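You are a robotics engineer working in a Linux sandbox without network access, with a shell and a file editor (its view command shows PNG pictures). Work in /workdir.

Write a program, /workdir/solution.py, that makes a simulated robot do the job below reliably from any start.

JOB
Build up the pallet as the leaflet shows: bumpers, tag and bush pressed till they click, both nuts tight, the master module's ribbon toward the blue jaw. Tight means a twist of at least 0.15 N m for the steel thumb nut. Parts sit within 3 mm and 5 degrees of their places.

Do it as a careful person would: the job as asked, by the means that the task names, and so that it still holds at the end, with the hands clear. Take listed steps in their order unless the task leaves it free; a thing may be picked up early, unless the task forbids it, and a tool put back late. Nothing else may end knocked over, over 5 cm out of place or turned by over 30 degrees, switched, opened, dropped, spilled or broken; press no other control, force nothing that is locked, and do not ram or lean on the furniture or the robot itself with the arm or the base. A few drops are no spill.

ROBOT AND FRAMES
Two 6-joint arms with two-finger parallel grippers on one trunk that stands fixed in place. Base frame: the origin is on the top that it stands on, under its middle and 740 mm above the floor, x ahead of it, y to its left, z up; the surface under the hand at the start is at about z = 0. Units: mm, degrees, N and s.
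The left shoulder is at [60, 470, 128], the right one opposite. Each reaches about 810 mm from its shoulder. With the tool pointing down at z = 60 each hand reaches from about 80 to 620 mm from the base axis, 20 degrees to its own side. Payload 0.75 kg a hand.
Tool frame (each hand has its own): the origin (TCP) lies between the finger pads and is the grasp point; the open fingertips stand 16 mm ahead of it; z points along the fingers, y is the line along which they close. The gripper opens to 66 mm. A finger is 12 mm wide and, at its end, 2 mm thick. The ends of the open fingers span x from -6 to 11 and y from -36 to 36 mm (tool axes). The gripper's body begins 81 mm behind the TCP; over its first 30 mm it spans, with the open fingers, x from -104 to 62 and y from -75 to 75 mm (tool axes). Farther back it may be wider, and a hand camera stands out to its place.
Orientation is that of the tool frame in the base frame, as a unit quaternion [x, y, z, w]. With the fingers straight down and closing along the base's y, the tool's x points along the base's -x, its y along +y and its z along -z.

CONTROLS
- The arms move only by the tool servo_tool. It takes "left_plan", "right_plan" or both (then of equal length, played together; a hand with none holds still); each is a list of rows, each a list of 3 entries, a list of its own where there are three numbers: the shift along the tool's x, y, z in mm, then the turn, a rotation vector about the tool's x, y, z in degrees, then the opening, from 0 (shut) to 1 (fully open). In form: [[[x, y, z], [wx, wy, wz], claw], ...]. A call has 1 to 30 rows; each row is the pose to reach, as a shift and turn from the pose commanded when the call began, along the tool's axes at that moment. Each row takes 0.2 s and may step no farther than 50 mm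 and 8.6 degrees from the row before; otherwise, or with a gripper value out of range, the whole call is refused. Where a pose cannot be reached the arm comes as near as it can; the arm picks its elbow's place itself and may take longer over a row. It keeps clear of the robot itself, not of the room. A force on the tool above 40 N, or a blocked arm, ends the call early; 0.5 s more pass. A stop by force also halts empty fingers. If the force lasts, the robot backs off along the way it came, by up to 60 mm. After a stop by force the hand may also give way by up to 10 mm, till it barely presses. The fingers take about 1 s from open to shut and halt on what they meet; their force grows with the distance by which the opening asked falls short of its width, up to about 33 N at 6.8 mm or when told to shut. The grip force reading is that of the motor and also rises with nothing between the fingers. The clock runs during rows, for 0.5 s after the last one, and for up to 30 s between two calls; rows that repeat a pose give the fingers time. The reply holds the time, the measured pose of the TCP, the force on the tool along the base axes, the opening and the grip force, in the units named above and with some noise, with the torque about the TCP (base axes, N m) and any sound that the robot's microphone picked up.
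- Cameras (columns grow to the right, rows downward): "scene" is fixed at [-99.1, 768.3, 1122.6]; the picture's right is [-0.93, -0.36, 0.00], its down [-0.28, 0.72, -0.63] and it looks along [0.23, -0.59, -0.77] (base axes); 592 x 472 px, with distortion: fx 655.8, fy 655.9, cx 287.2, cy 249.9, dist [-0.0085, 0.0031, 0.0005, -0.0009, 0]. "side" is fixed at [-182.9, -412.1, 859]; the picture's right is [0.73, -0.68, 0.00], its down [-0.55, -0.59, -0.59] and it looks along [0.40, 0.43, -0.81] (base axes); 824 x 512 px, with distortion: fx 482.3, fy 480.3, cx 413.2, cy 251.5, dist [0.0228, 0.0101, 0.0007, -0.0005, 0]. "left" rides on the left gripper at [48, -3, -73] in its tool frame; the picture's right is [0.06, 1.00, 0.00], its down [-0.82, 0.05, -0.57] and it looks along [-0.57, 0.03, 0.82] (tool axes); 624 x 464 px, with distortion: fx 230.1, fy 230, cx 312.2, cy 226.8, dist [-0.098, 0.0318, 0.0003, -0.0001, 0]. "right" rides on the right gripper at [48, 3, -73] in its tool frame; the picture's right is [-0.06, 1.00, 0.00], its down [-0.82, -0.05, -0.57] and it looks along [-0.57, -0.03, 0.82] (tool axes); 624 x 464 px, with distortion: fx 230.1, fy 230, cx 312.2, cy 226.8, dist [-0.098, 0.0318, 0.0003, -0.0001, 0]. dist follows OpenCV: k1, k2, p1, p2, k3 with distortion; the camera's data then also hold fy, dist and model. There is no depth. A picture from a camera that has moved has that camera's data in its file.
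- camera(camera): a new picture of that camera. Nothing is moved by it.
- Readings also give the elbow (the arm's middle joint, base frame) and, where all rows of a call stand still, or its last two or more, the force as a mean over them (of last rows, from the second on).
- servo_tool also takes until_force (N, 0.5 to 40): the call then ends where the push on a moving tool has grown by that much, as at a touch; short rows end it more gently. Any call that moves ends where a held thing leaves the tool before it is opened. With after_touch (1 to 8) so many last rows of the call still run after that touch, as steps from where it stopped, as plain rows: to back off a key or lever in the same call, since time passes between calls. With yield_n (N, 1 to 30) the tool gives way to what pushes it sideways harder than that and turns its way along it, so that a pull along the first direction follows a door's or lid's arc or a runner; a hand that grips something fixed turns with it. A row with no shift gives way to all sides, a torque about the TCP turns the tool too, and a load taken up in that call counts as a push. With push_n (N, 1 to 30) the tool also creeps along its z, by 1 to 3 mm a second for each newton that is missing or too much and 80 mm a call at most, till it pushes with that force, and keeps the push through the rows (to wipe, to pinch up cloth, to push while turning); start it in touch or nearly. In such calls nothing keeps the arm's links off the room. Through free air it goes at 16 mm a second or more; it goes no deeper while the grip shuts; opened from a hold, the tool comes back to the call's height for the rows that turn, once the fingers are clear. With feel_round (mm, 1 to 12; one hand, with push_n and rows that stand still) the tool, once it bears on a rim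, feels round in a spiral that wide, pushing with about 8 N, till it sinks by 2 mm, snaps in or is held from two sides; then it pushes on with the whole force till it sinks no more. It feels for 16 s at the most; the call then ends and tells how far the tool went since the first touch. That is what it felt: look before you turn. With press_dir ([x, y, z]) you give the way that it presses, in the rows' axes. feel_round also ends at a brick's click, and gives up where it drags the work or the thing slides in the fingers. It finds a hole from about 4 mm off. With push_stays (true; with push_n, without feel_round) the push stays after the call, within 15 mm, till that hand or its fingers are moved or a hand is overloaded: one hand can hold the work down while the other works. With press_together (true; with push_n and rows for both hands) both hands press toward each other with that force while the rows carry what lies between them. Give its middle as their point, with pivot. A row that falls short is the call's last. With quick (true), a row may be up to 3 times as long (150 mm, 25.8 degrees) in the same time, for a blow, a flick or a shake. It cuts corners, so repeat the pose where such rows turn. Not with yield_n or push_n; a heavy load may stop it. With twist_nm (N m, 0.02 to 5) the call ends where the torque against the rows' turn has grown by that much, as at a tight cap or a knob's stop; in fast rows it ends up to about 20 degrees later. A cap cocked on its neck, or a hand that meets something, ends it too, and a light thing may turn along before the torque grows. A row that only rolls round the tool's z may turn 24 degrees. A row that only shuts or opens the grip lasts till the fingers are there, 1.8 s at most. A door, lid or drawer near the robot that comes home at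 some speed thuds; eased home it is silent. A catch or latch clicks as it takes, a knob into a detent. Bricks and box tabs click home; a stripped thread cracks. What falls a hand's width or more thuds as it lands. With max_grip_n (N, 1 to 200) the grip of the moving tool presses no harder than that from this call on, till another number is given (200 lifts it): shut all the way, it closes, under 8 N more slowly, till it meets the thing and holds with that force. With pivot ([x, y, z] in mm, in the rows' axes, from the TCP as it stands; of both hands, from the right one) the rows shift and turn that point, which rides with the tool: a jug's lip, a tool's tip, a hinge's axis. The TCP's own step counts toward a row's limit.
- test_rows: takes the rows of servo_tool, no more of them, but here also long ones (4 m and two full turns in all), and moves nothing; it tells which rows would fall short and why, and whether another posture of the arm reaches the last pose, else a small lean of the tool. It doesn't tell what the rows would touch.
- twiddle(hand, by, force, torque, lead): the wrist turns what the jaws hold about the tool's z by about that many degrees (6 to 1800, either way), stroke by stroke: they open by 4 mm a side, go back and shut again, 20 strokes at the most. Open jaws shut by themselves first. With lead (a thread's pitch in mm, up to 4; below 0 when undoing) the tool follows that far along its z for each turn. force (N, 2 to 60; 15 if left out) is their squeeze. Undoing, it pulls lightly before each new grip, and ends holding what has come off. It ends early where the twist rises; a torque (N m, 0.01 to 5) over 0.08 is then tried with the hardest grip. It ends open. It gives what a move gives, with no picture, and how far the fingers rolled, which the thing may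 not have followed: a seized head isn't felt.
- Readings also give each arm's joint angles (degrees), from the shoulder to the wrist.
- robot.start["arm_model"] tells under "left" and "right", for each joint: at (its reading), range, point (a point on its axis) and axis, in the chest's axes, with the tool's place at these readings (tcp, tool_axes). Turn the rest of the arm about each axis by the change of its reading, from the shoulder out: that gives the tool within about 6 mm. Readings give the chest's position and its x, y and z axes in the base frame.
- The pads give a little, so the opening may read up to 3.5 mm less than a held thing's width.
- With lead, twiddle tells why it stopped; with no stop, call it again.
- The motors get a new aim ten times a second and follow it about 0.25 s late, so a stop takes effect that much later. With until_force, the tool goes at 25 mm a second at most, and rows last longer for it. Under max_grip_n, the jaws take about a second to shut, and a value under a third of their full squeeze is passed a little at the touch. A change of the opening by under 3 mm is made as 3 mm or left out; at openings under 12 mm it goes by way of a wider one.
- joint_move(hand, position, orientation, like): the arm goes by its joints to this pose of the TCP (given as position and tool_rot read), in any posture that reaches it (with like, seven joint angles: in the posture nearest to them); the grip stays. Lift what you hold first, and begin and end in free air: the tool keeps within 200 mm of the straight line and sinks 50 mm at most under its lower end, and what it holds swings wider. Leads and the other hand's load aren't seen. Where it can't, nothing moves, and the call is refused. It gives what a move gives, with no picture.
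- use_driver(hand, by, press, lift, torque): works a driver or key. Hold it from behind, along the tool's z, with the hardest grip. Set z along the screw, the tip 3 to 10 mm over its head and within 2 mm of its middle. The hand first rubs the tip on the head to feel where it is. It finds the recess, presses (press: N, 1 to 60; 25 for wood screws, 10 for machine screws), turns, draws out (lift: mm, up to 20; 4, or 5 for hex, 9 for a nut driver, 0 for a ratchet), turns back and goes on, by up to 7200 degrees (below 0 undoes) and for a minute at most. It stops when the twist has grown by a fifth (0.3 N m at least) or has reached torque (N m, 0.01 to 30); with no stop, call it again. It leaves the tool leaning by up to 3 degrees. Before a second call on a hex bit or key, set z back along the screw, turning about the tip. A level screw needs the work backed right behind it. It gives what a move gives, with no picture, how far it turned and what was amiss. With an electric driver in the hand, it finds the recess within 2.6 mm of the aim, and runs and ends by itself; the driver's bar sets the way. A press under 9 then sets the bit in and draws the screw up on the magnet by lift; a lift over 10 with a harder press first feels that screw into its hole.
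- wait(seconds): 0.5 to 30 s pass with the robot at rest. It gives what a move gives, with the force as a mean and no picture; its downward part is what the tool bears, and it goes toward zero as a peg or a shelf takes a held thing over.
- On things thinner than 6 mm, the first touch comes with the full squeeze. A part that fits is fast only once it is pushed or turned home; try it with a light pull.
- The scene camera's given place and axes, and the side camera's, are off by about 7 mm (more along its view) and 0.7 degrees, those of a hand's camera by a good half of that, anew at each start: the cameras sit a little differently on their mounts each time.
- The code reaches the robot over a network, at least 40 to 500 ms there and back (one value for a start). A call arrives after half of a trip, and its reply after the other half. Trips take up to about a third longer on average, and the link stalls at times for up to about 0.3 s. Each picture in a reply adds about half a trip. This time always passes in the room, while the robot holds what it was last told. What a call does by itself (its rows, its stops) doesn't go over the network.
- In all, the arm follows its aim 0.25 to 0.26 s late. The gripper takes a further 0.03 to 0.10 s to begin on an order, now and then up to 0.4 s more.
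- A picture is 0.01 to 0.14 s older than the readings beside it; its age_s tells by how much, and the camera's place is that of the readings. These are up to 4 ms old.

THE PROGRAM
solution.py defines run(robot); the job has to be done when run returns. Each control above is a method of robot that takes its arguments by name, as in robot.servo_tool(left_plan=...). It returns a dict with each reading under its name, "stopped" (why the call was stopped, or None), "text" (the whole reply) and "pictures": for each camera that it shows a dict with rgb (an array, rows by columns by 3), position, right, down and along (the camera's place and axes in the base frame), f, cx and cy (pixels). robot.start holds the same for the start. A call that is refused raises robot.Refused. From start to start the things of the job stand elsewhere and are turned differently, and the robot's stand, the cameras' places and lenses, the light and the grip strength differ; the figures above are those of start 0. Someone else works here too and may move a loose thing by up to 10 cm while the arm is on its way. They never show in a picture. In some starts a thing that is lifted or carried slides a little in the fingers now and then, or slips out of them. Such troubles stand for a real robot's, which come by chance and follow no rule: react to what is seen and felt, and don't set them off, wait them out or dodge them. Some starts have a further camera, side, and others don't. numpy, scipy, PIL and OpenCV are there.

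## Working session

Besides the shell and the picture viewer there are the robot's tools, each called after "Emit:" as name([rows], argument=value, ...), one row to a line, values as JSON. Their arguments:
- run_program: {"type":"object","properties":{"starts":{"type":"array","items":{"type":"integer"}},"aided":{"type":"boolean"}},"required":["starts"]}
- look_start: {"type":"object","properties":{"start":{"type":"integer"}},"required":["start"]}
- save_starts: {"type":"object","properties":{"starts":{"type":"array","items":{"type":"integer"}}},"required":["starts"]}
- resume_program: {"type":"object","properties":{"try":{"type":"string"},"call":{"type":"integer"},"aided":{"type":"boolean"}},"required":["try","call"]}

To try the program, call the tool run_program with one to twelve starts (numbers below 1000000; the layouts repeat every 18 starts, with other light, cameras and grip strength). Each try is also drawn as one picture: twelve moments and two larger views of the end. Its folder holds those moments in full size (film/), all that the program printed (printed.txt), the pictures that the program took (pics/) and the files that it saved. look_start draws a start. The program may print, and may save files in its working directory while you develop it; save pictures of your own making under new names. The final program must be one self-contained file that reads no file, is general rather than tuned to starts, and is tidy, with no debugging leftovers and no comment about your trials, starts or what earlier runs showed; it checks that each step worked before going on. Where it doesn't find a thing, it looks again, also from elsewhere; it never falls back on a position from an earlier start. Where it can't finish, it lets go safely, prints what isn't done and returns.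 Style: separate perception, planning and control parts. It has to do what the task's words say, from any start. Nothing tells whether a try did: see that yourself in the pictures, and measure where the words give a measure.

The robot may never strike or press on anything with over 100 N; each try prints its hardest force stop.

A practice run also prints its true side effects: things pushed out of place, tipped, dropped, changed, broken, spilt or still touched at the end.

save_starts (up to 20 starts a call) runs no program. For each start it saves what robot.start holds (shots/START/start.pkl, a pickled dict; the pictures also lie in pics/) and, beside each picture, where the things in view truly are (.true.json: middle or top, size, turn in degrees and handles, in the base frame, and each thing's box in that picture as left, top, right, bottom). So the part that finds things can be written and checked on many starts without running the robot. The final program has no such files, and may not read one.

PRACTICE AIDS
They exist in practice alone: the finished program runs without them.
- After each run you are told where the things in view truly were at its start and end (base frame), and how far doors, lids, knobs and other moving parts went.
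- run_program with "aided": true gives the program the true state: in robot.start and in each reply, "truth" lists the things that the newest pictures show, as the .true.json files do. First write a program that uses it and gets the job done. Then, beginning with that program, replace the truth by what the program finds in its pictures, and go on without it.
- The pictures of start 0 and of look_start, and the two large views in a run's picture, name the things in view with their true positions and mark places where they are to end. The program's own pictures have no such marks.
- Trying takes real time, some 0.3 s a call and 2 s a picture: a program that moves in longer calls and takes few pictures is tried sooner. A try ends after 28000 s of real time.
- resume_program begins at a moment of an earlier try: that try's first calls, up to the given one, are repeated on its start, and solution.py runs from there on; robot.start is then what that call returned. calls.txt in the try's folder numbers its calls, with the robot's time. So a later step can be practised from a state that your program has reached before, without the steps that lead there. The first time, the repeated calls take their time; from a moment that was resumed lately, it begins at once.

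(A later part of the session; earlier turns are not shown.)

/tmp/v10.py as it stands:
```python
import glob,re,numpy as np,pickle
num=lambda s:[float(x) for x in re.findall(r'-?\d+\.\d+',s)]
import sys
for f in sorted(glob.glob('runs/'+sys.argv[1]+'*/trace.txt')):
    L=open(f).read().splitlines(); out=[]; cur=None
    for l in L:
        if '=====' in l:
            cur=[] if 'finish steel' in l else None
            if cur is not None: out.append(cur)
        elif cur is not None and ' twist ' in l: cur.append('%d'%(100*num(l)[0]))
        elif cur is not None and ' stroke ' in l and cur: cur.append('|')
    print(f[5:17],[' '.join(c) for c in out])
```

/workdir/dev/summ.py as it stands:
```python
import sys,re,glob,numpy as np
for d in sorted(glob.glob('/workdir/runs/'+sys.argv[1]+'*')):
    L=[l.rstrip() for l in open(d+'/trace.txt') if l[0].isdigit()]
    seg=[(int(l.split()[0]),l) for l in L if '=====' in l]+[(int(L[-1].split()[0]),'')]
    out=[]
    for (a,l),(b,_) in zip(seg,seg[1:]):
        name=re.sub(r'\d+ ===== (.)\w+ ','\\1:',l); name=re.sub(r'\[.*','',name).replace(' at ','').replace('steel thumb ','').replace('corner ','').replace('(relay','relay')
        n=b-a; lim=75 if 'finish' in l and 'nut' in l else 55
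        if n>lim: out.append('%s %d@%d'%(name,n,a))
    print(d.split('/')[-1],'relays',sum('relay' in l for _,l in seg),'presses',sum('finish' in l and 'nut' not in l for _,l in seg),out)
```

Emit:
run_program(starts=[168,174,169,183,184,185,186,187,188,189,190,191], aided=true)

```text
start 168: the program ran to its end; ended at 1234 s after 884 calls; force stops 0; side effects: none; picture: runs/053_start168/film.png
truly, at the start (base frame, mm): switch target middle [244.0, -126.0, 10.0], turned 25.0 degrees; spacer pillar middle [267.0, 460.0, 14.0], turned -90.0 degrees; spacer pillar middle [313.0, -276.0, 14.0], turned -65.0 degrees; nest plate middle [331.0, 390.0, 13.0], turned -90.0 degrees; nest insert middle [311.0, -112.0, 11.0], turned -65.0 degrees; jaw block middle [341.0, -176.0, 15.0], turned -65.0 degrees; master module middle [368.0, -236.0, 18.0], turned 115.0 degrees; lens sleeve middle [268.0, 330.0, 16.0], turned -90.0 degrees; corner bumper middle [202.0, 459.0, 11.0], turned -90.0 degrees; corner bumper middle [254.0, -303.0, 11.0], turned -65.0 degrees; corner bumper middle [203.0, 401.0, 11.0], turned -90.0 degrees; corner bumper middle [230.0, -251.0, 11.0], turned -65.0 degrees; steel thumb nut middle [268.0, 400.0, 12.0], turned -90.0 degrees; steel thumb nut middle [288.0, -222.0, 12.0], turned -65.0 degrees; data tag middle [203.0, 339.0, 11.0], turned -90.0 degrees; sleeve bush middle [204.0, -194.0, 11.0], turned -65.0 degrees
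truly, at the end (base frame, mm): switch target middle [216.0, 71.0, 20.0], turned 90.0 degrees; spacer pillar middle [274.0, 39.0, 24.0], turned -62.0 degrees; nest plate middle [274.0, 97.0, 42.0], turned -90.0 degrees; nest insert middle [274.0, 108.0, 49.0], turned -90.0 degrees; jaw block middle [275.0, 77.0, 52.0], turned -90.0 degrees; master module middle [275.0, 108.0, 66.0], turned -90.0 degrees; lens sleeve middle [331.0, 98.0, 29.0], turned -91.0 degrees; corner bumper middle [339.0, 163.0, 21.0], turned -45.0 degrees; corner bumper middle [340.0, 31.0, 21.0], turned -65.0 degrees; corner bumper middle [208.0, 31.0, 21.0], turned -180.0 degrees; corner bumper middle [207.0, 163.0, 21.0], turned 55.0 degrees; steel thumb nut middle [273.0, 155.0, 49.0], turned -114.0 degrees; steel thumb nut middle [274.0, 39.0, 49.0], turned -124.0 degrees; data tag middle [215.0, 123.0, 21.0], turned -120.0 degrees; sleeve bush middle [331.0, 97.0, 21.0], turned 22.0 degrees; white kit tray middle [273.0, 375.0, 4.0], turned -90.0 degrees
The pallet is built up.

start 174: the program ran to its end; ended at 972 s after 683 calls; force stops 0; side effects: none; picture: runs/053_start174/film.png
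truly, at the start (base frame, mm): switch target middle [312.0, -215.0, 10.0], turned -28.0 degrees; spacer pillar middle [243.0, 369.0, 14.0], turned -85.0 degrees; spacer pillar middle [235.0, -361.0, 14.0], turned -118.0 degrees; nest plate middle [312.0, 305.0, 13.0], turned -85.0 degrees; nest insert middle [364.0, -259.0, 11.0], turned -118.0 degrees; jaw block middle [332.0, -321.0, 15.0], turned -118.0 degrees; master module middle [301.0, -381.0, 18.0], turned 62.0 degrees; lens sleeve middle [254.0, 240.0, 16.0], turned -85.0 degrees; corner bumper middle [179.0, 364.0, 11.0], turned -85.0 degrees; corner bumper middle [178.0, -331.0, 11.0], turned -118.0 degrees; corner bumper middle [183.0, 306.0, 11.0], turned -85.0 degrees; corner bumper middle [205.0, -280.0, 11.0], turned -118.0 degrees; steel thumb nut middle [248.0, 309.0, 12.0], turned -85.0 degrees; steel thumb nut middle [263.0, -308.0, 12.0], turned -118.0 degrees; data tag middle [189.0, 244.0, 11.0], turned -85.0 degrees; sleeve bush middle [233.0, -225.0, 11.0], turned -118.0 degrees
truly, at the end (base frame, mm): switch target middle [211.0, -27.0, 20.0], turned -90.0 degrees; spacer pillar middle [270.0, 56.0, 24.0], turned -85.0 degrees; spacer pillar middle [269.0, -60.0, 24.0], turned -117.0 degrees; nest plate middle [269.0, -2.0, 42.0], turned -90.0 degrees; nest insert middle [269.0, 10.0, 49.0], turned -90.0 degrees; jaw block middle [269.0, -22.0, 52.0], turned -90.0 degrees; master module middle [268.0, 10.0, 66.0], turned -90.0 degrees; lens sleeve middle [327.0, -2.0, 29.0], turned -84.0 degrees; corner bumper middle [335.0, 64.0, 21.0], turned -9.0 degrees; corner bumper middle [335.0, -68.0, 21.0], turned -177.0 degrees; corner bumper middle [203.0, 64.0, 21.0], turned -102.0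 degrees; corner bumper middle [203.0, -68.0, 21.0], turned -103.0 degrees; steel thumb nut middle [269.0, 56.0, 49.0], turned -106.0 degrees; steel thumb nut middle [269.0, -60.0, 49.0], turned -135.0 degrees; data tag middle [211.0, 24.0, 21.0], turned -85.0 degrees; sleeve bush middle [327.0, -2.0, 21.0], turned -118.0 degrees
The pallet is built up.

start 169: the program ran to its end; ended at 1151 s after 784 calls; force stops 0; side effects: none; picture: runs/053_start169/film.png
truly, at the start (base frame, mm): switch target middle [243.0, -143.0, 10.0], turned -3.0 degrees; spacer pillar middle [311.0, 384.0, 14.0], turned -90.0 degrees; spacer pillar middle [235.0, -308.0, 14.0], turned -93.0 degrees; nest plate middle [374.0, 314.0, 13.0], turned -90.0 degrees; nest insert middle [309.0, -161.0, 11.0], turned -93.0 degrees; jaw block middle [306.0, -231.0, 15.0], turned -93.0 degrees; master module middle [303.0, -298.0, 18.0], turned 87.0 degrees; lens sleeve middle [311.0, 254.0, 16.0], turned -90.0 degrees; corner bumper middle [246.0, 384.0, 11.0], turned -90.0 degrees; corner bumper middle [170.0, -304.0, 11.0], turned -93.0 degrees; corner bumper middle [246.0, 326.0, 11.0], turned -90.0 degrees; corner bumper middle [173.0, -246.0, 11.0], turned -93.0 degrees; steel thumb nut middle [311.0, 324.0, 12.0], turned -90.0 degrees; steel thumb nut middle [238.0, -248.0, 12.0], turned -93.0 degrees; data tag middle [246.0, 264.0, 11.0], turned -90.0 degrees; sleeve bush middle [176.0, -184.0, 11.0], turned -93.0 degrees
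truly, at the end (base frame, mm): switch target middle [215.0, 27.0, 20.0], turned -88.0 degrees; spacer pillar middle [269.0, 112.0, 24.0], turned -88.0 degrees; spacer pillar middle [273.0, -3.0, 24.0], turned -90.0 degrees; nest plate middle [272.0, 55.0, 42.0], turned -88.0 degrees; nest insert middle [271.0, 66.0, 49.0], turned -87.0 degrees; jaw block middle [273.0, 36.0, 52.0], turned -88.0 degrees; master module middle [272.0, 66.0, 66.0], turned -87.0 degrees; lens sleeve middle [329.0, 57.0, 29.0], turned -88.0 degrees; corner bumper middle [335.0, 123.0, 21.0], turned -88.0 degrees; corner bumper middle [340.0, -8.0, 21.0], turned -121.0 degrees; corner bumper middle [208.0, -14.0, 21.0], turned -88.0 degrees; steel thumb nut middle [269.0, 113.0, 49.0], turned -113.0 degrees; steel thumb nut middle [274.0, -3.0, 49.0], turned -113.0 degrees; data tag middle [212.0, 79.0, 21.0], turned -103.0 degrees; sleeve bush middle [329.0, 57.0, 21.0], turned -74.0 degrees; white kit tray middle [316.0, 299.0, 4.0], turned -90.0 degrees
Trying again: the nest insert isn't where it was seen
The pallet is built up.

start 183: the program ran to its end; ended at 1471 s after 855 calls; force stops 0; side effects: none; picture: runs/053_start183/film.png
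truly, at the start (base frame, mm): switch target middle [239.0, -94.0, 10.0], turned 7.0 degrees; spacer pillar middle [331.0, 481.0, 14.0], turned -102.0 degrees; spacer pillar middle [257.0, -258.0, 14.0], turned -83.0 degrees; nest plate middle [379.0, 400.0, 13.0], turned -102.0 degrees; nest insert middle [307.0, -101.0, 11.0], turned -83.0 degrees; jaw block middle [315.0, -171.0, 15.0], turned -83.0 degrees; master module middle [323.0, -238.0, 18.0], turned 97.0 degrees; lens sleeve middle [305.0, 354.0, 16.0], turned -102.0 degrees; corner bumper middle [268.0, 494.0, 11.0], turned -102.0 degrees; corner bumper middle [193.0, -266.0, 11.0], turned -83.0 degrees; corner bumper middle [256.0, 437.0, 11.0], turned -102.0 degrees; corner bumper middle [186.0, -208.0, 11.0], turned -83.0 degrees; steel thumb nut middle [319.0, 422.0, 12.0], turned -102.0 degrees; steel thumb nut middle [251.0, -199.0, 12.0], turned -83.0 degrees; data tag middle [244.0, 377.0, 11.0], turned -102.0 degrees; sleeve bush middle [179.0, -146.0, 11.0], turned -83.0 degrees
truly, at the end (base frame, mm): switch target middle [215.0, 76.0, 20.0], turned 91.0 degrees; spacer pillar middle [271.0, 160.0, 24.0], turned -102.0 degrees; spacer pillar middle [273.0, 44.0, 24.0], turned -83.0 degrees; nest plate middle [273.0, 102.0, 42.0], turned -89.0 degrees; nest insert middle [273.0, 114.0, 49.0], turned -88.0 degrees; jaw block middle [273.0, 83.0, 52.0], turned -88.0 degrees; master module middle [273.0, 113.0, 66.0], turned -88.0 degrees; lens sleeve middle [330.0, 103.0, 29.0], turned -101.0 degrees; corner bumper middle [205.0, 167.0, 21.0], turned -102.0 degrees; corner bumper middle [340.0, 38.0, 21.0], turned -83.0 degrees; corner bumper middle [337.0, 170.0, 21.0], turned -102.0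 degrees; corner bumper middle [208.0, 35.0, 21.0], turned -68.0 degrees; steel thumb nut middle [271.0, 160.0, 49.0], turned -123.0 degrees; steel thumb nut middle [274.0, 44.0, 49.0], turned -109.0 degrees; data tag middle [214.0, 127.0, 21.0], turned -70.0 degrees; sleeve bush middle [330.0, 103.0, 21.0], turned -72.0 degrees
The pallet is built up.

start 184: the program ran to its end; ended at 1338 s after 815 calls; force stops 0; side effects: none; picture: runs/053_start184/film.png
truly, at the start (base frame, mm): switch target middle [256.0, -320.0, 10.0], turned 8.0 degrees; spacer pillar middle [211.0, 241.0, 14.0], turned -102.0 degrees; spacer pillar middle [280.0, -483.0, 14.0], turned -82.0 degrees; nest plate middle [258.0, 159.0, 13.0], turned -102.0 degrees; nest insert middle [324.0, -325.0, 11.0], turned -82.0 degrees; jaw block middle [334.0, -394.0, 15.0], turned -82.0 degrees; master module middle [344.0, -460.0, 18.0], turned 98.0 degrees; lens sleeve middle [184.0, 114.0, 16.0], turned -102.0 degrees; corner bumper middle [148.0, 255.0, 11.0], turned -102.0 degrees; corner bumper middle [216.0, -492.0, 11.0], turned -82.0 degrees; corner bumper middle [135.0, 198.0, 11.0], turned -102.0 degrees; corner bumper middle [207.0, -435.0, 11.0], turned -82.0 degrees; steel thumb nut middle [198.0, 183.0, 12.0], turned -102.0 degrees; steel thumb nut middle [271.0, -423.0, 12.0], turned -82.0 degrees; data tag middle [122.0, 138.0, 11.0], turned -102.0 degrees; sleeve bush middle [198.0, -374.0, 11.0], turned -82.0 degrees
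truly, at the end (base frame, mm): switch target middle [215.0, -130.0, 20.0], turned 90.0 degrees; spacer pillar middle [272.0, -46.0, 24.0], turned -101.0 degrees; spacer pillar middle [273.0, -162.0, 24.0], turned -80.0 degrees; nest plate middle [272.0, -103.0, 42.0], turned -90.0 degrees; nest insert middle [272.0, -91.0, 49.0], turned -90.0 degrees; jaw block middle [272.0, -122.0, 52.0], turned -90.0 degrees; master module middle [272.0, -91.0, 66.0], turned -90.0 degrees; lens sleeve middle [330.0, -104.0, 29.0], turned -116.0 degrees; corner bumper middle [206.0, -38.0, 21.0], turned -117.0 degrees; corner bumper middle [338.0, -38.0, 21.0], turned -35.0 degrees; corner bumper middle [206.0, -170.0, 21.0], turned -176.0 degrees; corner bumper middle [338.0, -170.0, 21.0], turned -156.0 degrees; steel thumb nut middle [272.0, -46.0, 49.0], turned -123.0 degrees; steel thumb nut middle [272.0, -162.0, 49.0], turned -101.0 degrees; data tag middle [214.0, -78.0, 21.0], turned -110.0 degrees; sleeve bush middle [330.0, -104.0, 21.0], turned -99.0 degrees
The pallet is built up.

start 185: the program ran to its end; ended at 1012 s after 739 calls; force stops 0; side effects: none; picture: runs/053_start185/film.png
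truly, at the start (base frame, mm): switch target middle [260.0, -208.0, 10.0], turned 23.0 degrees; spacer pillar middle [267.0, 385.0, 14.0], turned -92.0 degrees; spacer pillar middle [324.0, -360.0, 14.0], turned -67.0 degrees; nest plate middle [327.0, 312.0, 13.0], turned -92.0 degrees; nest insert middle [328.0, -196.0, 11.0], turned -67.0 degrees; jaw block middle [355.0, -261.0, 15.0], turned -67.0 degrees; master module middle [381.0, -322.0, 18.0], turned 113.0 degrees; lens sleeve middle [262.0, 255.0, 16.0], turned -92.0 degrees; corner bumper middle [202.0, 387.0, 11.0], turned -92.0 degrees; corner bumper middle [264.0, -386.0, 11.0], turned -67.0 degrees; corner bumper middle [200.0, 329.0, 11.0], turned -92.0 degrees; corner bumper middle [242.0, -332.0, 11.0], turned -67.0 degrees; steel thumb nut middle [265.0, 325.0, 12.0], turned -92.0 degrees; steel thumb nut middle [301.0, -305.0, 12.0], turned -67.0 degrees; data tag middle [197.0, 267.0, 11.0], turned -92.0 degrees; sleeve bush middle [218.0, -275.0, 11.0], turned -67.0 degrees
truly, at the end (base frame, mm): switch target middle [212.0, -24.0, 20.0], turned 89.0 degrees; spacer pillar middle [272.0, 58.0, 24.0], turned -93.0 degrees; spacer pillar middle [270.0, -57.0, 24.0], turned -71.0 degrees; nest plate middle [271.0, 1.0, 42.0], turned -91.0 degrees; nest insert middle [271.0, 13.0, 49.0], turned -91.0 degrees; jaw block middle [270.0, -18.0, 52.0], turned -90.0 degrees; master module middle [272.0, 13.0, 66.0], turned -91.0 degrees; lens sleeve middle [328.0, 0.0, 29.0], turned -99.0 degrees; corner bumper middle [337.0, 66.0, 21.0], turned -33.0 degrees; corner bumper middle [203.0, -64.0, 21.0], turned -98.0 degrees; corner bumper middle [205.0, 68.0, 21.0], turned 177.0 degrees;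 corner bumper middle [335.0, -66.0, 21.0], turned -70.0 degrees; steel thumb nut middle [271.0, 59.0, 49.0], turned -120.0 degrees; steel thumb nut middle [269.0, -57.0, 49.0], turned -99.0 degrees; data tag middle [213.0, 28.0, 21.0], turned -108.0 degrees; sleeve bush middle [328.0, 0.0, 21.0], turned -72.0 degrees
The pallet is built up.

start 186: the program ran to its end; ended at 1431 s after 819 calls; force stops 0; side effects: none; picture: runs/053_start186/film.png
truly, at the start (base frame, mm): switch target middle [244.0, -126.0, 10.0], turned 25.0 degrees; spacer pillar middle [267.0, 459.0, 14.0], turned -90.0 degrees; spacer pillar middle [313.0, -276.0, 14.0], turned -65.0 degrees; nest plate middle [331.0, 390.0, 13.0], turned -90.0 degrees; nest insert middle [311.0, -112.0, 11.0], turned -65.0 degrees; jaw block middle [340.0, -176.0, 15.0], turned -65.0 degrees; master module middle [368.0, -237.0, 18.0], turned 115.0 degrees; lens sleeve middle [268.0, 329.0, 16.0], turned -90.0 degrees; corner bumper middle [202.0, 459.0, 11.0], turned -90.0 degrees; corner bumper middle [254.0, -303.0, 11.0], turned -65.0 degrees; corner bumper middle [203.0, 401.0, 11.0], turned -90.0 degrees; corner bumper middle [230.0, -251.0, 11.0], turned -65.0 degrees; steel thumb nut middle [268.0, 399.0, 12.0], turned -90.0 degrees; steel thumb nut middle [288.0, -222.0, 12.0], turned -65.0 degrees; data tag middle [203.0, 339.0, 11.0], turned -90.0 degrees; sleeve bush middle [204.0, -194.0, 11.0], turned -65.0 degrees
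truly, at the end (base frame, mm): switch target middle [214.0, 79.0, 20.0], turned 89.0 degrees; spacer pillar middle [274.0, 162.0, 24.0], turned -91.0 degrees; spacer pillar middle [271.0, 46.0, 24.0], turned -66.0 degrees; nest plate middle [273.0, 104.0, 42.0], turned -91.0 degrees; nest insert middle [273.0, 116.0, 49.0], turned -91.0 degrees; jaw block middle [273.0, 84.0, 52.0], turned -91.0 degrees; master module middle [273.0, 116.0, 66.0], turned -91.0 degrees; lens sleeve middle [330.0, 103.0, 29.0], turned -91.0 degrees; corner bumper middle [339.0, 169.0, 21.0], turned -31.0 degrees; corner bumper middle [205.0, 39.0, 21.0], turned -96.0 degrees; corner bumper middle [337.0, 37.0, 21.0], turned -100.0 degrees; corner bumper middle [207.0, 171.0, 21.0], turned -37.0 degrees; steel thumb nut middle [273.0, 162.0, 49.0], turned -118.0 degrees; steel thumb nut middle [271.0, 46.0, 49.0], turned -120.0 degrees; data tag middle [215.0, 131.0, 21.0], turned -135.0 degrees; sleeve bush middle [330.0, 103.0, 21.0], turned 24.0 degrees
Trying again: the corner bumper isn't where it was seen
The pallet is built up.

start 187: the program ran to its end; ended at 1133 s after 773 calls; force stops 0; side effects: none; picture: runs/053_start187/film.png
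truly, at the start (base frame, mm): switch target middle [243.0, -143.0, 10.0], turned -3.0 degrees; spacer pillar middle [311.0, 384.0, 14.0], turned -90.0 degrees; spacer pillar middle [235.0, -308.0, 14.0], turned -93.0 degrees; nest plate middle [374.0, 314.0, 13.0], turned -90.0 degrees; nest insert middle [309.0, -161.0, 11.0], turned -93.0 degrees; jaw block middle [306.0, -231.0, 15.0], turned -93.0 degrees; master module middle [303.0, -298.0, 18.0], turned 87.0 degrees; lens sleeve middle [311.0, 254.0, 16.0], turned -90.0 degrees; corner bumper middle [246.0, 384.0, 11.0], turned -90.0 degrees; corner bumper middle [170.0, -304.0, 11.0], turned -93.0 degrees; corner bumper middle [246.0, 326.0, 11.0], turned -90.0 degrees; corner bumper middle [173.0, -246.0, 11.0], turned -93.0 degrees; steel thumb nut middle [311.0, 324.0, 12.0], turned -90.0 degrees; steel thumb nut middle [238.0, -248.0, 12.0], turned -93.0 degrees; data tag middle [246.0, 264.0, 11.0], turned -90.0 degrees; sleeve bush middle [176.0, -184.0, 11.0], turned -93.0 degrees
truly, at the end (base frame, mm): switch target middle [214.0, 29.0, 20.0], turned -90.0 degrees; spacer pillar middle [271.0, 113.0, 24.0], turned -90.0 degrees; spacer pillar middle [271.0, -3.0, 24.0], turned -92.0 degrees; nest plate middle [271.0, 55.0, 42.0], turned -90.0 degrees; nest insert middle [271.0, 68.0, 49.0], turned -90.0 degrees; jaw block middle [272.0, 36.0, 52.0], turned -90.0 degrees; master module middle [270.0, 68.0, 66.0], turned -90.0 degrees; lens sleeve middle [329.0, 55.0, 29.0], turned -90.0 degrees; corner bumper middle [337.0, 122.0, 21.0], turned -89.0 degrees; corner bumper middle [338.0, -10.0, 21.0], turned -122.0 degrees; corner bumper middle [206.0, -11.0, 21.0], turned -90.0 degrees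; corner bumper middle [205.0, 121.0, 21.0], turned -152.0 degrees; steel thumb nut middle [271.0, 113.0, 49.0], turned -114.0 degrees; steel thumb nut middle [271.0, -3.0, 49.0], turned -116.0 degrees; data tag middle [213.0, 81.0, 21.0], turned -104.0 degrees; sleeve bush middle [329.0, 56.0, 21.0], turned -2.0 degrees
The pallet is built up.

start 188: the program ran to its end; ended at 1526 s after 883 calls; force stops 0; side effects: none; picture: runs/053_start188/film.png
truly, at the start (base frame, mm): switch target middle [195.0, -124.0, 10.0], turned 23.0 degrees; spacer pillar middle [268.0, 474.0, 14.0], turned -91.0 degrees; spacer pillar middle [260.0, -275.0, 14.0], turned -67.0 degrees; nest plate middle [330.0, 403.0, 13.0], turned -91.0 degrees; nest insert middle [262.0, -111.0, 11.0], turned -67.0 degrees; jaw block middle [290.0, -175.0, 15.0], turned -67.0 degrees; master module middle [316.0, -237.0, 18.0], turned 113.0 degrees; lens sleeve middle [266.0, 344.0, 16.0], turned -91.0 degrees; corner bumper middle [203.0, 475.0, 11.0], turned -91.0 degrees; corner bumper middle [200.0, -301.0, 11.0], turned -67.0 degrees; corner bumper middle [202.0, 417.0, 11.0], turned -91.0 degrees; corner bumper middle [177.0, -248.0, 11.0], turned -67.0 degrees; steel thumb nut middle [267.0, 414.0, 12.0], turned -91.0 degrees; steel thumb nut middle [236.0, -220.0, 12.0], turned -67.0 degrees; data tag middle [201.0, 355.0, 11.0], turned -91.0 degrees; sleeve bush middle [153.0, -191.0, 11.0], turned -67.0 degrees
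truly, at the end (base frame, mm): switch target middle [215.0, 77.0, 20.0], turned 92.0 degrees; spacer pillar middle [270.0, 162.0, 24.0], turned -90.0 degrees; spacer pillar middle [273.0, 46.0, 24.0], turned -63.0 degrees; nest plate middle [271.0, 104.0, 42.0], turned -88.0 degrees; nest insert middle [271.0, 116.0, 49.0], turned -88.0 degrees; jaw block middle [272.0, 85.0, 52.0], turned -89.0 degrees; master module middle [271.0, 116.0, 66.0], turned -88.0 degrees; lens sleeve middle [330.0, 107.0, 29.0], turned -89.0 degrees; corner bumper middle [335.0, 173.0, 21.0], turned -29.0 degrees; corner bumper middle [208.0, 37.0, 21.0], turned -35.0 degrees; corner bumper middle [340.0, 41.0, 21.0], turned -104.0 degrees; corner bumper middle [203.0, 169.0, 21.0], turned 39.0 degrees; steel thumb nut middle [269.0, 163.0, 49.0], turned -114.0 degrees; steel thumb nut middle [273.0, 47.0, 49.0], turned -103.0 degrees; data tag middle [213.0, 129.0, 21.0], turned 136.0 degrees; sleeve bush middle [329.0, 107.0, 21.0], turned -126.0 degrees
Trying again: the master module slipped out of the fingers
The pallet is built up.

start 189: the program ran to its end; ended at 974 s after 673 calls; force stops 0; side effects: none; picture: runs/053_start189/film.png
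truly, at the start (base frame, mm): switch target middle [279.0, -217.0, 10.0], turned 2.0 degrees; spacer pillar middle [298.0, 333.0, 14.0], turned -110.0 degrees; spacer pillar middle [285.0, -382.0, 14.0], turned -88.0 degrees; nest plate middle [333.0, 246.0, 13.0], turned -110.0 degrees; nest insert middle [347.0, -229.0, 11.0], turned -88.0 degrees; jaw block middle [349.0, -299.0, 15.0], turned -88.0 degrees; master module middle [351.0, -366.0, 18.0], turned 92.0 degrees; lens sleeve middle [253.0, 211.0, 16.0], turned -110.0 degrees; corner bumper middle [236.0, 355.0, 11.0], turned -110.0 degrees; corner bumper middle [220.0, -384.0, 11.0], turned -88.0 degrees; corner bumper middle [217.0, 301.0, 11.0], turned -110.0 degrees; corner bumper middle [218.0, -326.0, 11.0], turned -88.0 degrees; steel thumb nut middle [277.0, 277.0, 12.0], turned -110.0 degrees; steel thumb nut middle [283.0, -322.0, 12.0], turned -88.0 degrees; data tag middle [195.0, 243.0, 11.0], turned -110.0 degrees; sleeve bush middle [216.0, -264.0, 11.0], turned -88.0 degrees
truly, at the end (base frame, mm): switch target middle [214.0, -27.0, 20.0], turned 90.0 degrees; spacer pillar middle [272.0, -58.0, 24.0], turned -86.0 degrees; nest plate middle [272.0, 0.0, 42.0], turned -90.0 degrees; nest insert middle [272.0, 12.0, 49.0], turned -90.0 degrees; jaw block middle [273.0, -20.0, 52.0], turned -90.0 degrees; master module middle [272.0, 12.0, 66.0], turned -90.0 degrees; lens sleeve middle [330.0, -1.0, 29.0], turned -109.0 degrees; corner bumper middle [338.0, 65.0, 21.0], turned -109.0 degrees; corner bumper middle [338.0, -67.0, 21.0], turned -117.0 degrees; corner bumper middle [206.0, 65.0, 21.0], turned -125.0 degrees; corner bumper middle [206.0, -67.0, 21.0], turned -57.0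 degrees; steel thumb nut middle [272.0, 57.0, 49.0], turned -133.0 degrees; steel thumb nut middle [272.0, -59.0, 49.0], turned -112.0 degrees; data tag middle [214.0, 25.0, 21.0], turned -109.0 degrees; sleeve bush middle [330.0, -1.0, 21.0], turned -86.0 degrees; grey kit tray middle [287.0, -296.0, 4.0], turned -88.0 degrees
The pallet is built up.

start 190: the program ran to its end; ended at 1190 s after 793 calls; force stops 0; side effects: none; picture: runs/053_start190/film.png
truly, at the start (base frame, mm): switch target middle [271.0, -140.0, 10.0], turned -11.0 degrees; spacer pillar middle [278.0, 423.0, 14.0], turned -97.0 degrees; spacer pillar middle [238.0, -302.0, 14.0], turned -101.0 degrees; nest plate middle [332.0, 346.0, 13.0], turned -97.0 degrees; nest insert middle [333.0, -168.0, 11.0], turned -101.0 degrees; jaw block middle [320.0, -237.0, 15.0], turned -101.0 degrees; master module middle [306.0, -302.0, 18.0], turned 79.0 degrees; lens sleeve middle [262.0, 294.0, 16.0], turned -97.0 degrees; corner bumper middle [214.0, 431.0, 11.0], turned -97.0 degrees; corner bumper middle [174.0, -289.0, 11.0], turned -101.0 degrees; corner bumper middle [207.0, 373.0, 11.0], turned -97.0 degrees; corner bumper middle [186.0, -232.0, 11.0], turned -101.0 degrees; steel thumb nut middle [271.0, 363.0, 12.0], turned -97.0 degrees; steel thumb nut middle [250.0, -243.0, 12.0], turned -101.0 degrees; data tag middle [199.0, 312.0, 11.0], turned -97.0 degrees; sleeve bush middle [198.0, -171.0, 11.0], turned -101.0 degrees
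truly, at the end (base frame, mm): switch target middle [163.0, 28.0, 20.0], turned 89.0 degrees; spacer pillar middle [220.0, -6.0, 24.0], turned -99.0 degrees; spacer pillar middle [223.0, 110.0, 24.0], turned -118.0 degrees; nest plate middle [222.0, 53.0, 42.0], turned -91.0 degrees; nest insert middle [222.0, 65.0, 49.0], turned -91.0 degrees; jaw block middle [222.0, 34.0, 52.0], turned -91.0 degrees; master module middle [221.0, 65.0, 66.0], turned -91.0 degrees; lens sleeve middle [280.0, 50.0, 29.0], turned -99.0 degrees; corner bumper middle [157.0, 120.0, 21.0], turned 35.0 degrees; corner bumper middle [286.0, -15.0, 21.0], turned -104.0 degrees; corner bumper middle [289.0, 117.0, 21.0], turned -54.0 degrees; corner bumper middle [154.0, -12.0, 21.0], turned -102.0 degrees; steel thumb nut middle [220.0, -6.0, 49.0], turned -124.0 degrees; steel thumb nut middle [223.0, 110.0, 49.0], turned 128.0 degrees; data tag middle [164.0, 80.0, 21.0], turned -113.0 degrees; sleeve bush middle [279.0, 51.0, 21.0], turned -103.0 degrees
Trying again: the switch target isn't where it was seen
The pallet is built up.

start 191: the program ran to its end; ended at 1405 s after 842 calls; force stops 0; side effects: none; picture: runs/053_start191/film.png
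truly, at the start (base frame, mm): switch target middle [259.0, -93.0, 10.0], turned 17.0 degrees; spacer pillar middle [328.0, 468.0, 14.0], turned -95.0 degrees; spacer pillar middle [307.0, -251.0, 14.0], turned -73.0 degrees; nest plate middle [385.0, 393.0, 13.0], turned -95.0 degrees; nest insert middle [328.0, -88.0, 11.0], turned -73.0 degrees; jaw block middle [348.0, -155.0, 15.0], turned -73.0 degrees; master module middle [368.0, -219.0, 18.0], turned 107.0 degrees; lens sleeve middle [317.0, 338.0, 16.0], turned -95.0 degrees; corner bumper middle [263.0, 473.0, 11.0], turned -95.0 degrees; corner bumper middle [245.0, -270.0, 11.0], turned -73.0 degrees; corner bumper middle [258.0, 415.0, 11.0], turned -95.0 degrees; corner bumper middle [228.0, -214.0, 11.0], turned -73.0 degrees; steel thumb nut middle [323.0, 408.0, 12.0], turned -95.0 degrees; steel thumb nut middle [290.0, -193.0, 12.0], turned -73.0 degrees; data tag middle [253.0, 354.0, 11.0], turned -95.0 degrees; sleeve bush middle [210.0, -155.0, 11.0], turned -73.0 degrees
truly, at the end (base frame, mm): switch target middle [216.0, 77.0, 20.0], turned 90.0 degrees; spacer pillar middle [274.0, 160.0, 24.0], turned -96.0 degrees; spacer pillar middle [273.0, 44.0, 24.0], turned -74.0 degrees; nest plate middle [274.0, 102.0, 42.0], turned -90.0 degrees; nest insert middle [273.0, 115.0, 49.0], turned -91.0 degrees; jaw block middle [274.0, 83.0, 52.0], turned -90.0 degrees; master module middle [274.0, 115.0, 66.0], turned -90.0 degrees; lens sleeve middle [331.0, 102.0, 29.0], turned -96.0 degrees; corner bumper middle [207.0, 168.0, 21.0], turned -95.0 degrees; corner bumper middle [339.0, 168.0, 21.0], turned 31.0 degrees; corner bumper middle [207.0, 36.0, 21.0], turned -95.0 degrees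; corner bumper middle [339.0, 36.0, 21.0], turned -74.0 degrees; steel thumb nut middle [273.0, 160.0, 49.0], turned -120.0 degrees; steel thumb nut middle [273.0, 44.0, 49.0], turned -105.0 degrees; data tag middle [215.0, 128.0, 21.0], turned -126.0 degrees; sleeve bush middle [331.0, 102.0, 21.0], turned 15.0 degrees
The pallet is built up.
```

```bash
cd /workdir; python3 dev/summ.py 053; grep -h " pushed " runs/053_start*/trace.txt | cut -c1-80 | tr '\n' ';'; echo; grep -h " pushed " runs/052_start*/trace.txt | cut -c1-80 | tr '\n' ';'; echo; python3 /tmp/v10.py 053 | tail -30
```

```text
053_start168 relays 5 presses 1 ['r:spacer pillar(58, 0)  92@351']
053_start169 relays 4 presses 1 []
053_start174 relays 0 presses 2 []
053_start183 relays 4 presses 1 ['l:nest plate(0, 0)  63@356', 'l:finish nut(58, 0) 77@569', 'l:jaw block(19.25, 0)  59@717']
053_start184 relays 3 presses 2 []
053_start185 relays 0 presses 3 []
053_start186 relays 5 presses 1 []
053_start187 relays 4 presses 2 []
053_start188 relays 6 presses 1 ['l:finish nut(58, 0) 79@555', 'l:jaw block(19.25, 0)  59@706']
053_start189 relays 0 presses 1 []
053_start190 relays 2 presses 4 ['l:finish nut(58, 0) 81@463']
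053_start191 relays 5 presses 2 []
313 pushed [0.5 0.2 0.8] 19.73 snap;297 pushed [0.3 -0.5 0.5] 25.50 snap;154 pushed [-0.1 0.4 0.5] 18.80 snap;263 pushed [0.0 -0.5 0.6] 22.97 snap;283 pushed [-0.6 -0.9 0.3] 27.08 snap;264 pushed [0.5 0.0 0.1] 21.74 snap;309 pushed [0.1 -0.2 0.1] 30.43 snap;79 pushed [0.4 -0.2 0.7] 30.08 snap;146 pushed [1.3 0.4 0.5] 21.35 snap;283 pushed [-0.0 -0.1 0.4] 28.02 snap;315 pushed [0.0 -0.6 0.7] 24.14 snap;132 pushed [0.5 0.4 1.3] 17.34 snap;308 pushed [-0.1 -0.7 0.0] 31.81 snap;299 pushed [0.8 0.1 -0.0] 30.12 snap;257 pushed [0.5 -0.0 0.3] 29.40 snap;76 pushed [0.4 0.0 0.2] 20.61 snap;176 pushed [0.5 -1.6 0.6] 26.96 snap;250 pushed [0.0 0.1 0.2] 13.21 snap;308 pushed [0.7 0.2 0.0] 30.52 snap;140 pushed [-0.5 -0.7 -0.2] 15.46 snap;321 pushed [-0.7 -0.9 0.2] 30.97 snap;
186 pushed [-0.4 0.1 0.4] 24.44 snap;311 pushed [0.1 -0.3 0.9] 25.30 snap;161 pushed [-0.2 -0.1 0.8] 20.92 snap;279 pushed [0.2 0.2 0.3] 24.02 snap;146 pushed [0.2 0.7 0.2] 20.38 snap;331 pushed [0.1 0.2 1.1] 21.11 snap;220 pushed [0.3 -0.1 0.2] 23.63 snap;280 pushed [2.2 -2.2 0.2] 38.07 None;297 pushed [0.3 -0.1 0.5] 27.61 snap;249 pushed [1.0 0.8 0.6] 29.04 snap;297 pushed [0.6 -1.8 0.6] 31.71 snap;289 pushed [0.3 0.3 0.8] 25.39 snap;254 pushed [0.3 0.8 0.4] 26.29 snap;133 pushed [0.4 -0.1 0.3] 17.80 snap;309 pushed [-0.0 -0.9 0.6] 20.10 snap;105 pushed [-0.8 -0.4 -0.2] 25.15 snap;170 pushed [0.5 0.3 0.6] 14.99 snap;284 pushed [0.5 1.3 0.9] 22.63 snap;308 pushed [1.0 -1.2 -0.2] 28.96 snap;126 pushed [-0.6 -0.3 0.4] 17.68 snap;257 pushed [0.2 0.1 0.3] 29.85 snap;
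053_start168 ['30 33 |', '20 30 26 22 17 14 11 19 21 23 28 |']
053_start169 ['16 17 24 22 26 28 34 |', '12 16 22 27 30 |']
053_start174 ['14 18 21 25 31 32 |', '20 22 24 37 |']
053_start183 ['21 30 30 |', '12 13 25 23 27 36 |']
053_start184 ['12 22 24 33 |', '18 18 21 27 28 25 20 12 8 5 16 |']
053_start185 ['19 19 22 24 31 34 |', '28 25 21 18 11 8 20 23 38 |']
053_start186 ['19 24 28 5 19 25 27 30 |', '33 38 |']
053_start187 ['7 19 20 22 21 27 33 |', '13 21 23 25 28 31 |']
053_start188 ['14 13 7 13 14 22 25 30 36 |', '19 26 28 30 |']
053_start189 ['21 23 15 12 16 23 30 35 |', '15 18 23 28 31 |']
053_start190 ['8 9 15 19 22 26 27 31 |', '14 20 27 28 27 33 |']
053_start191 ['16 18 16 24 23 20 12 17 26 25 31 |', '19 24 27 31 |']
```

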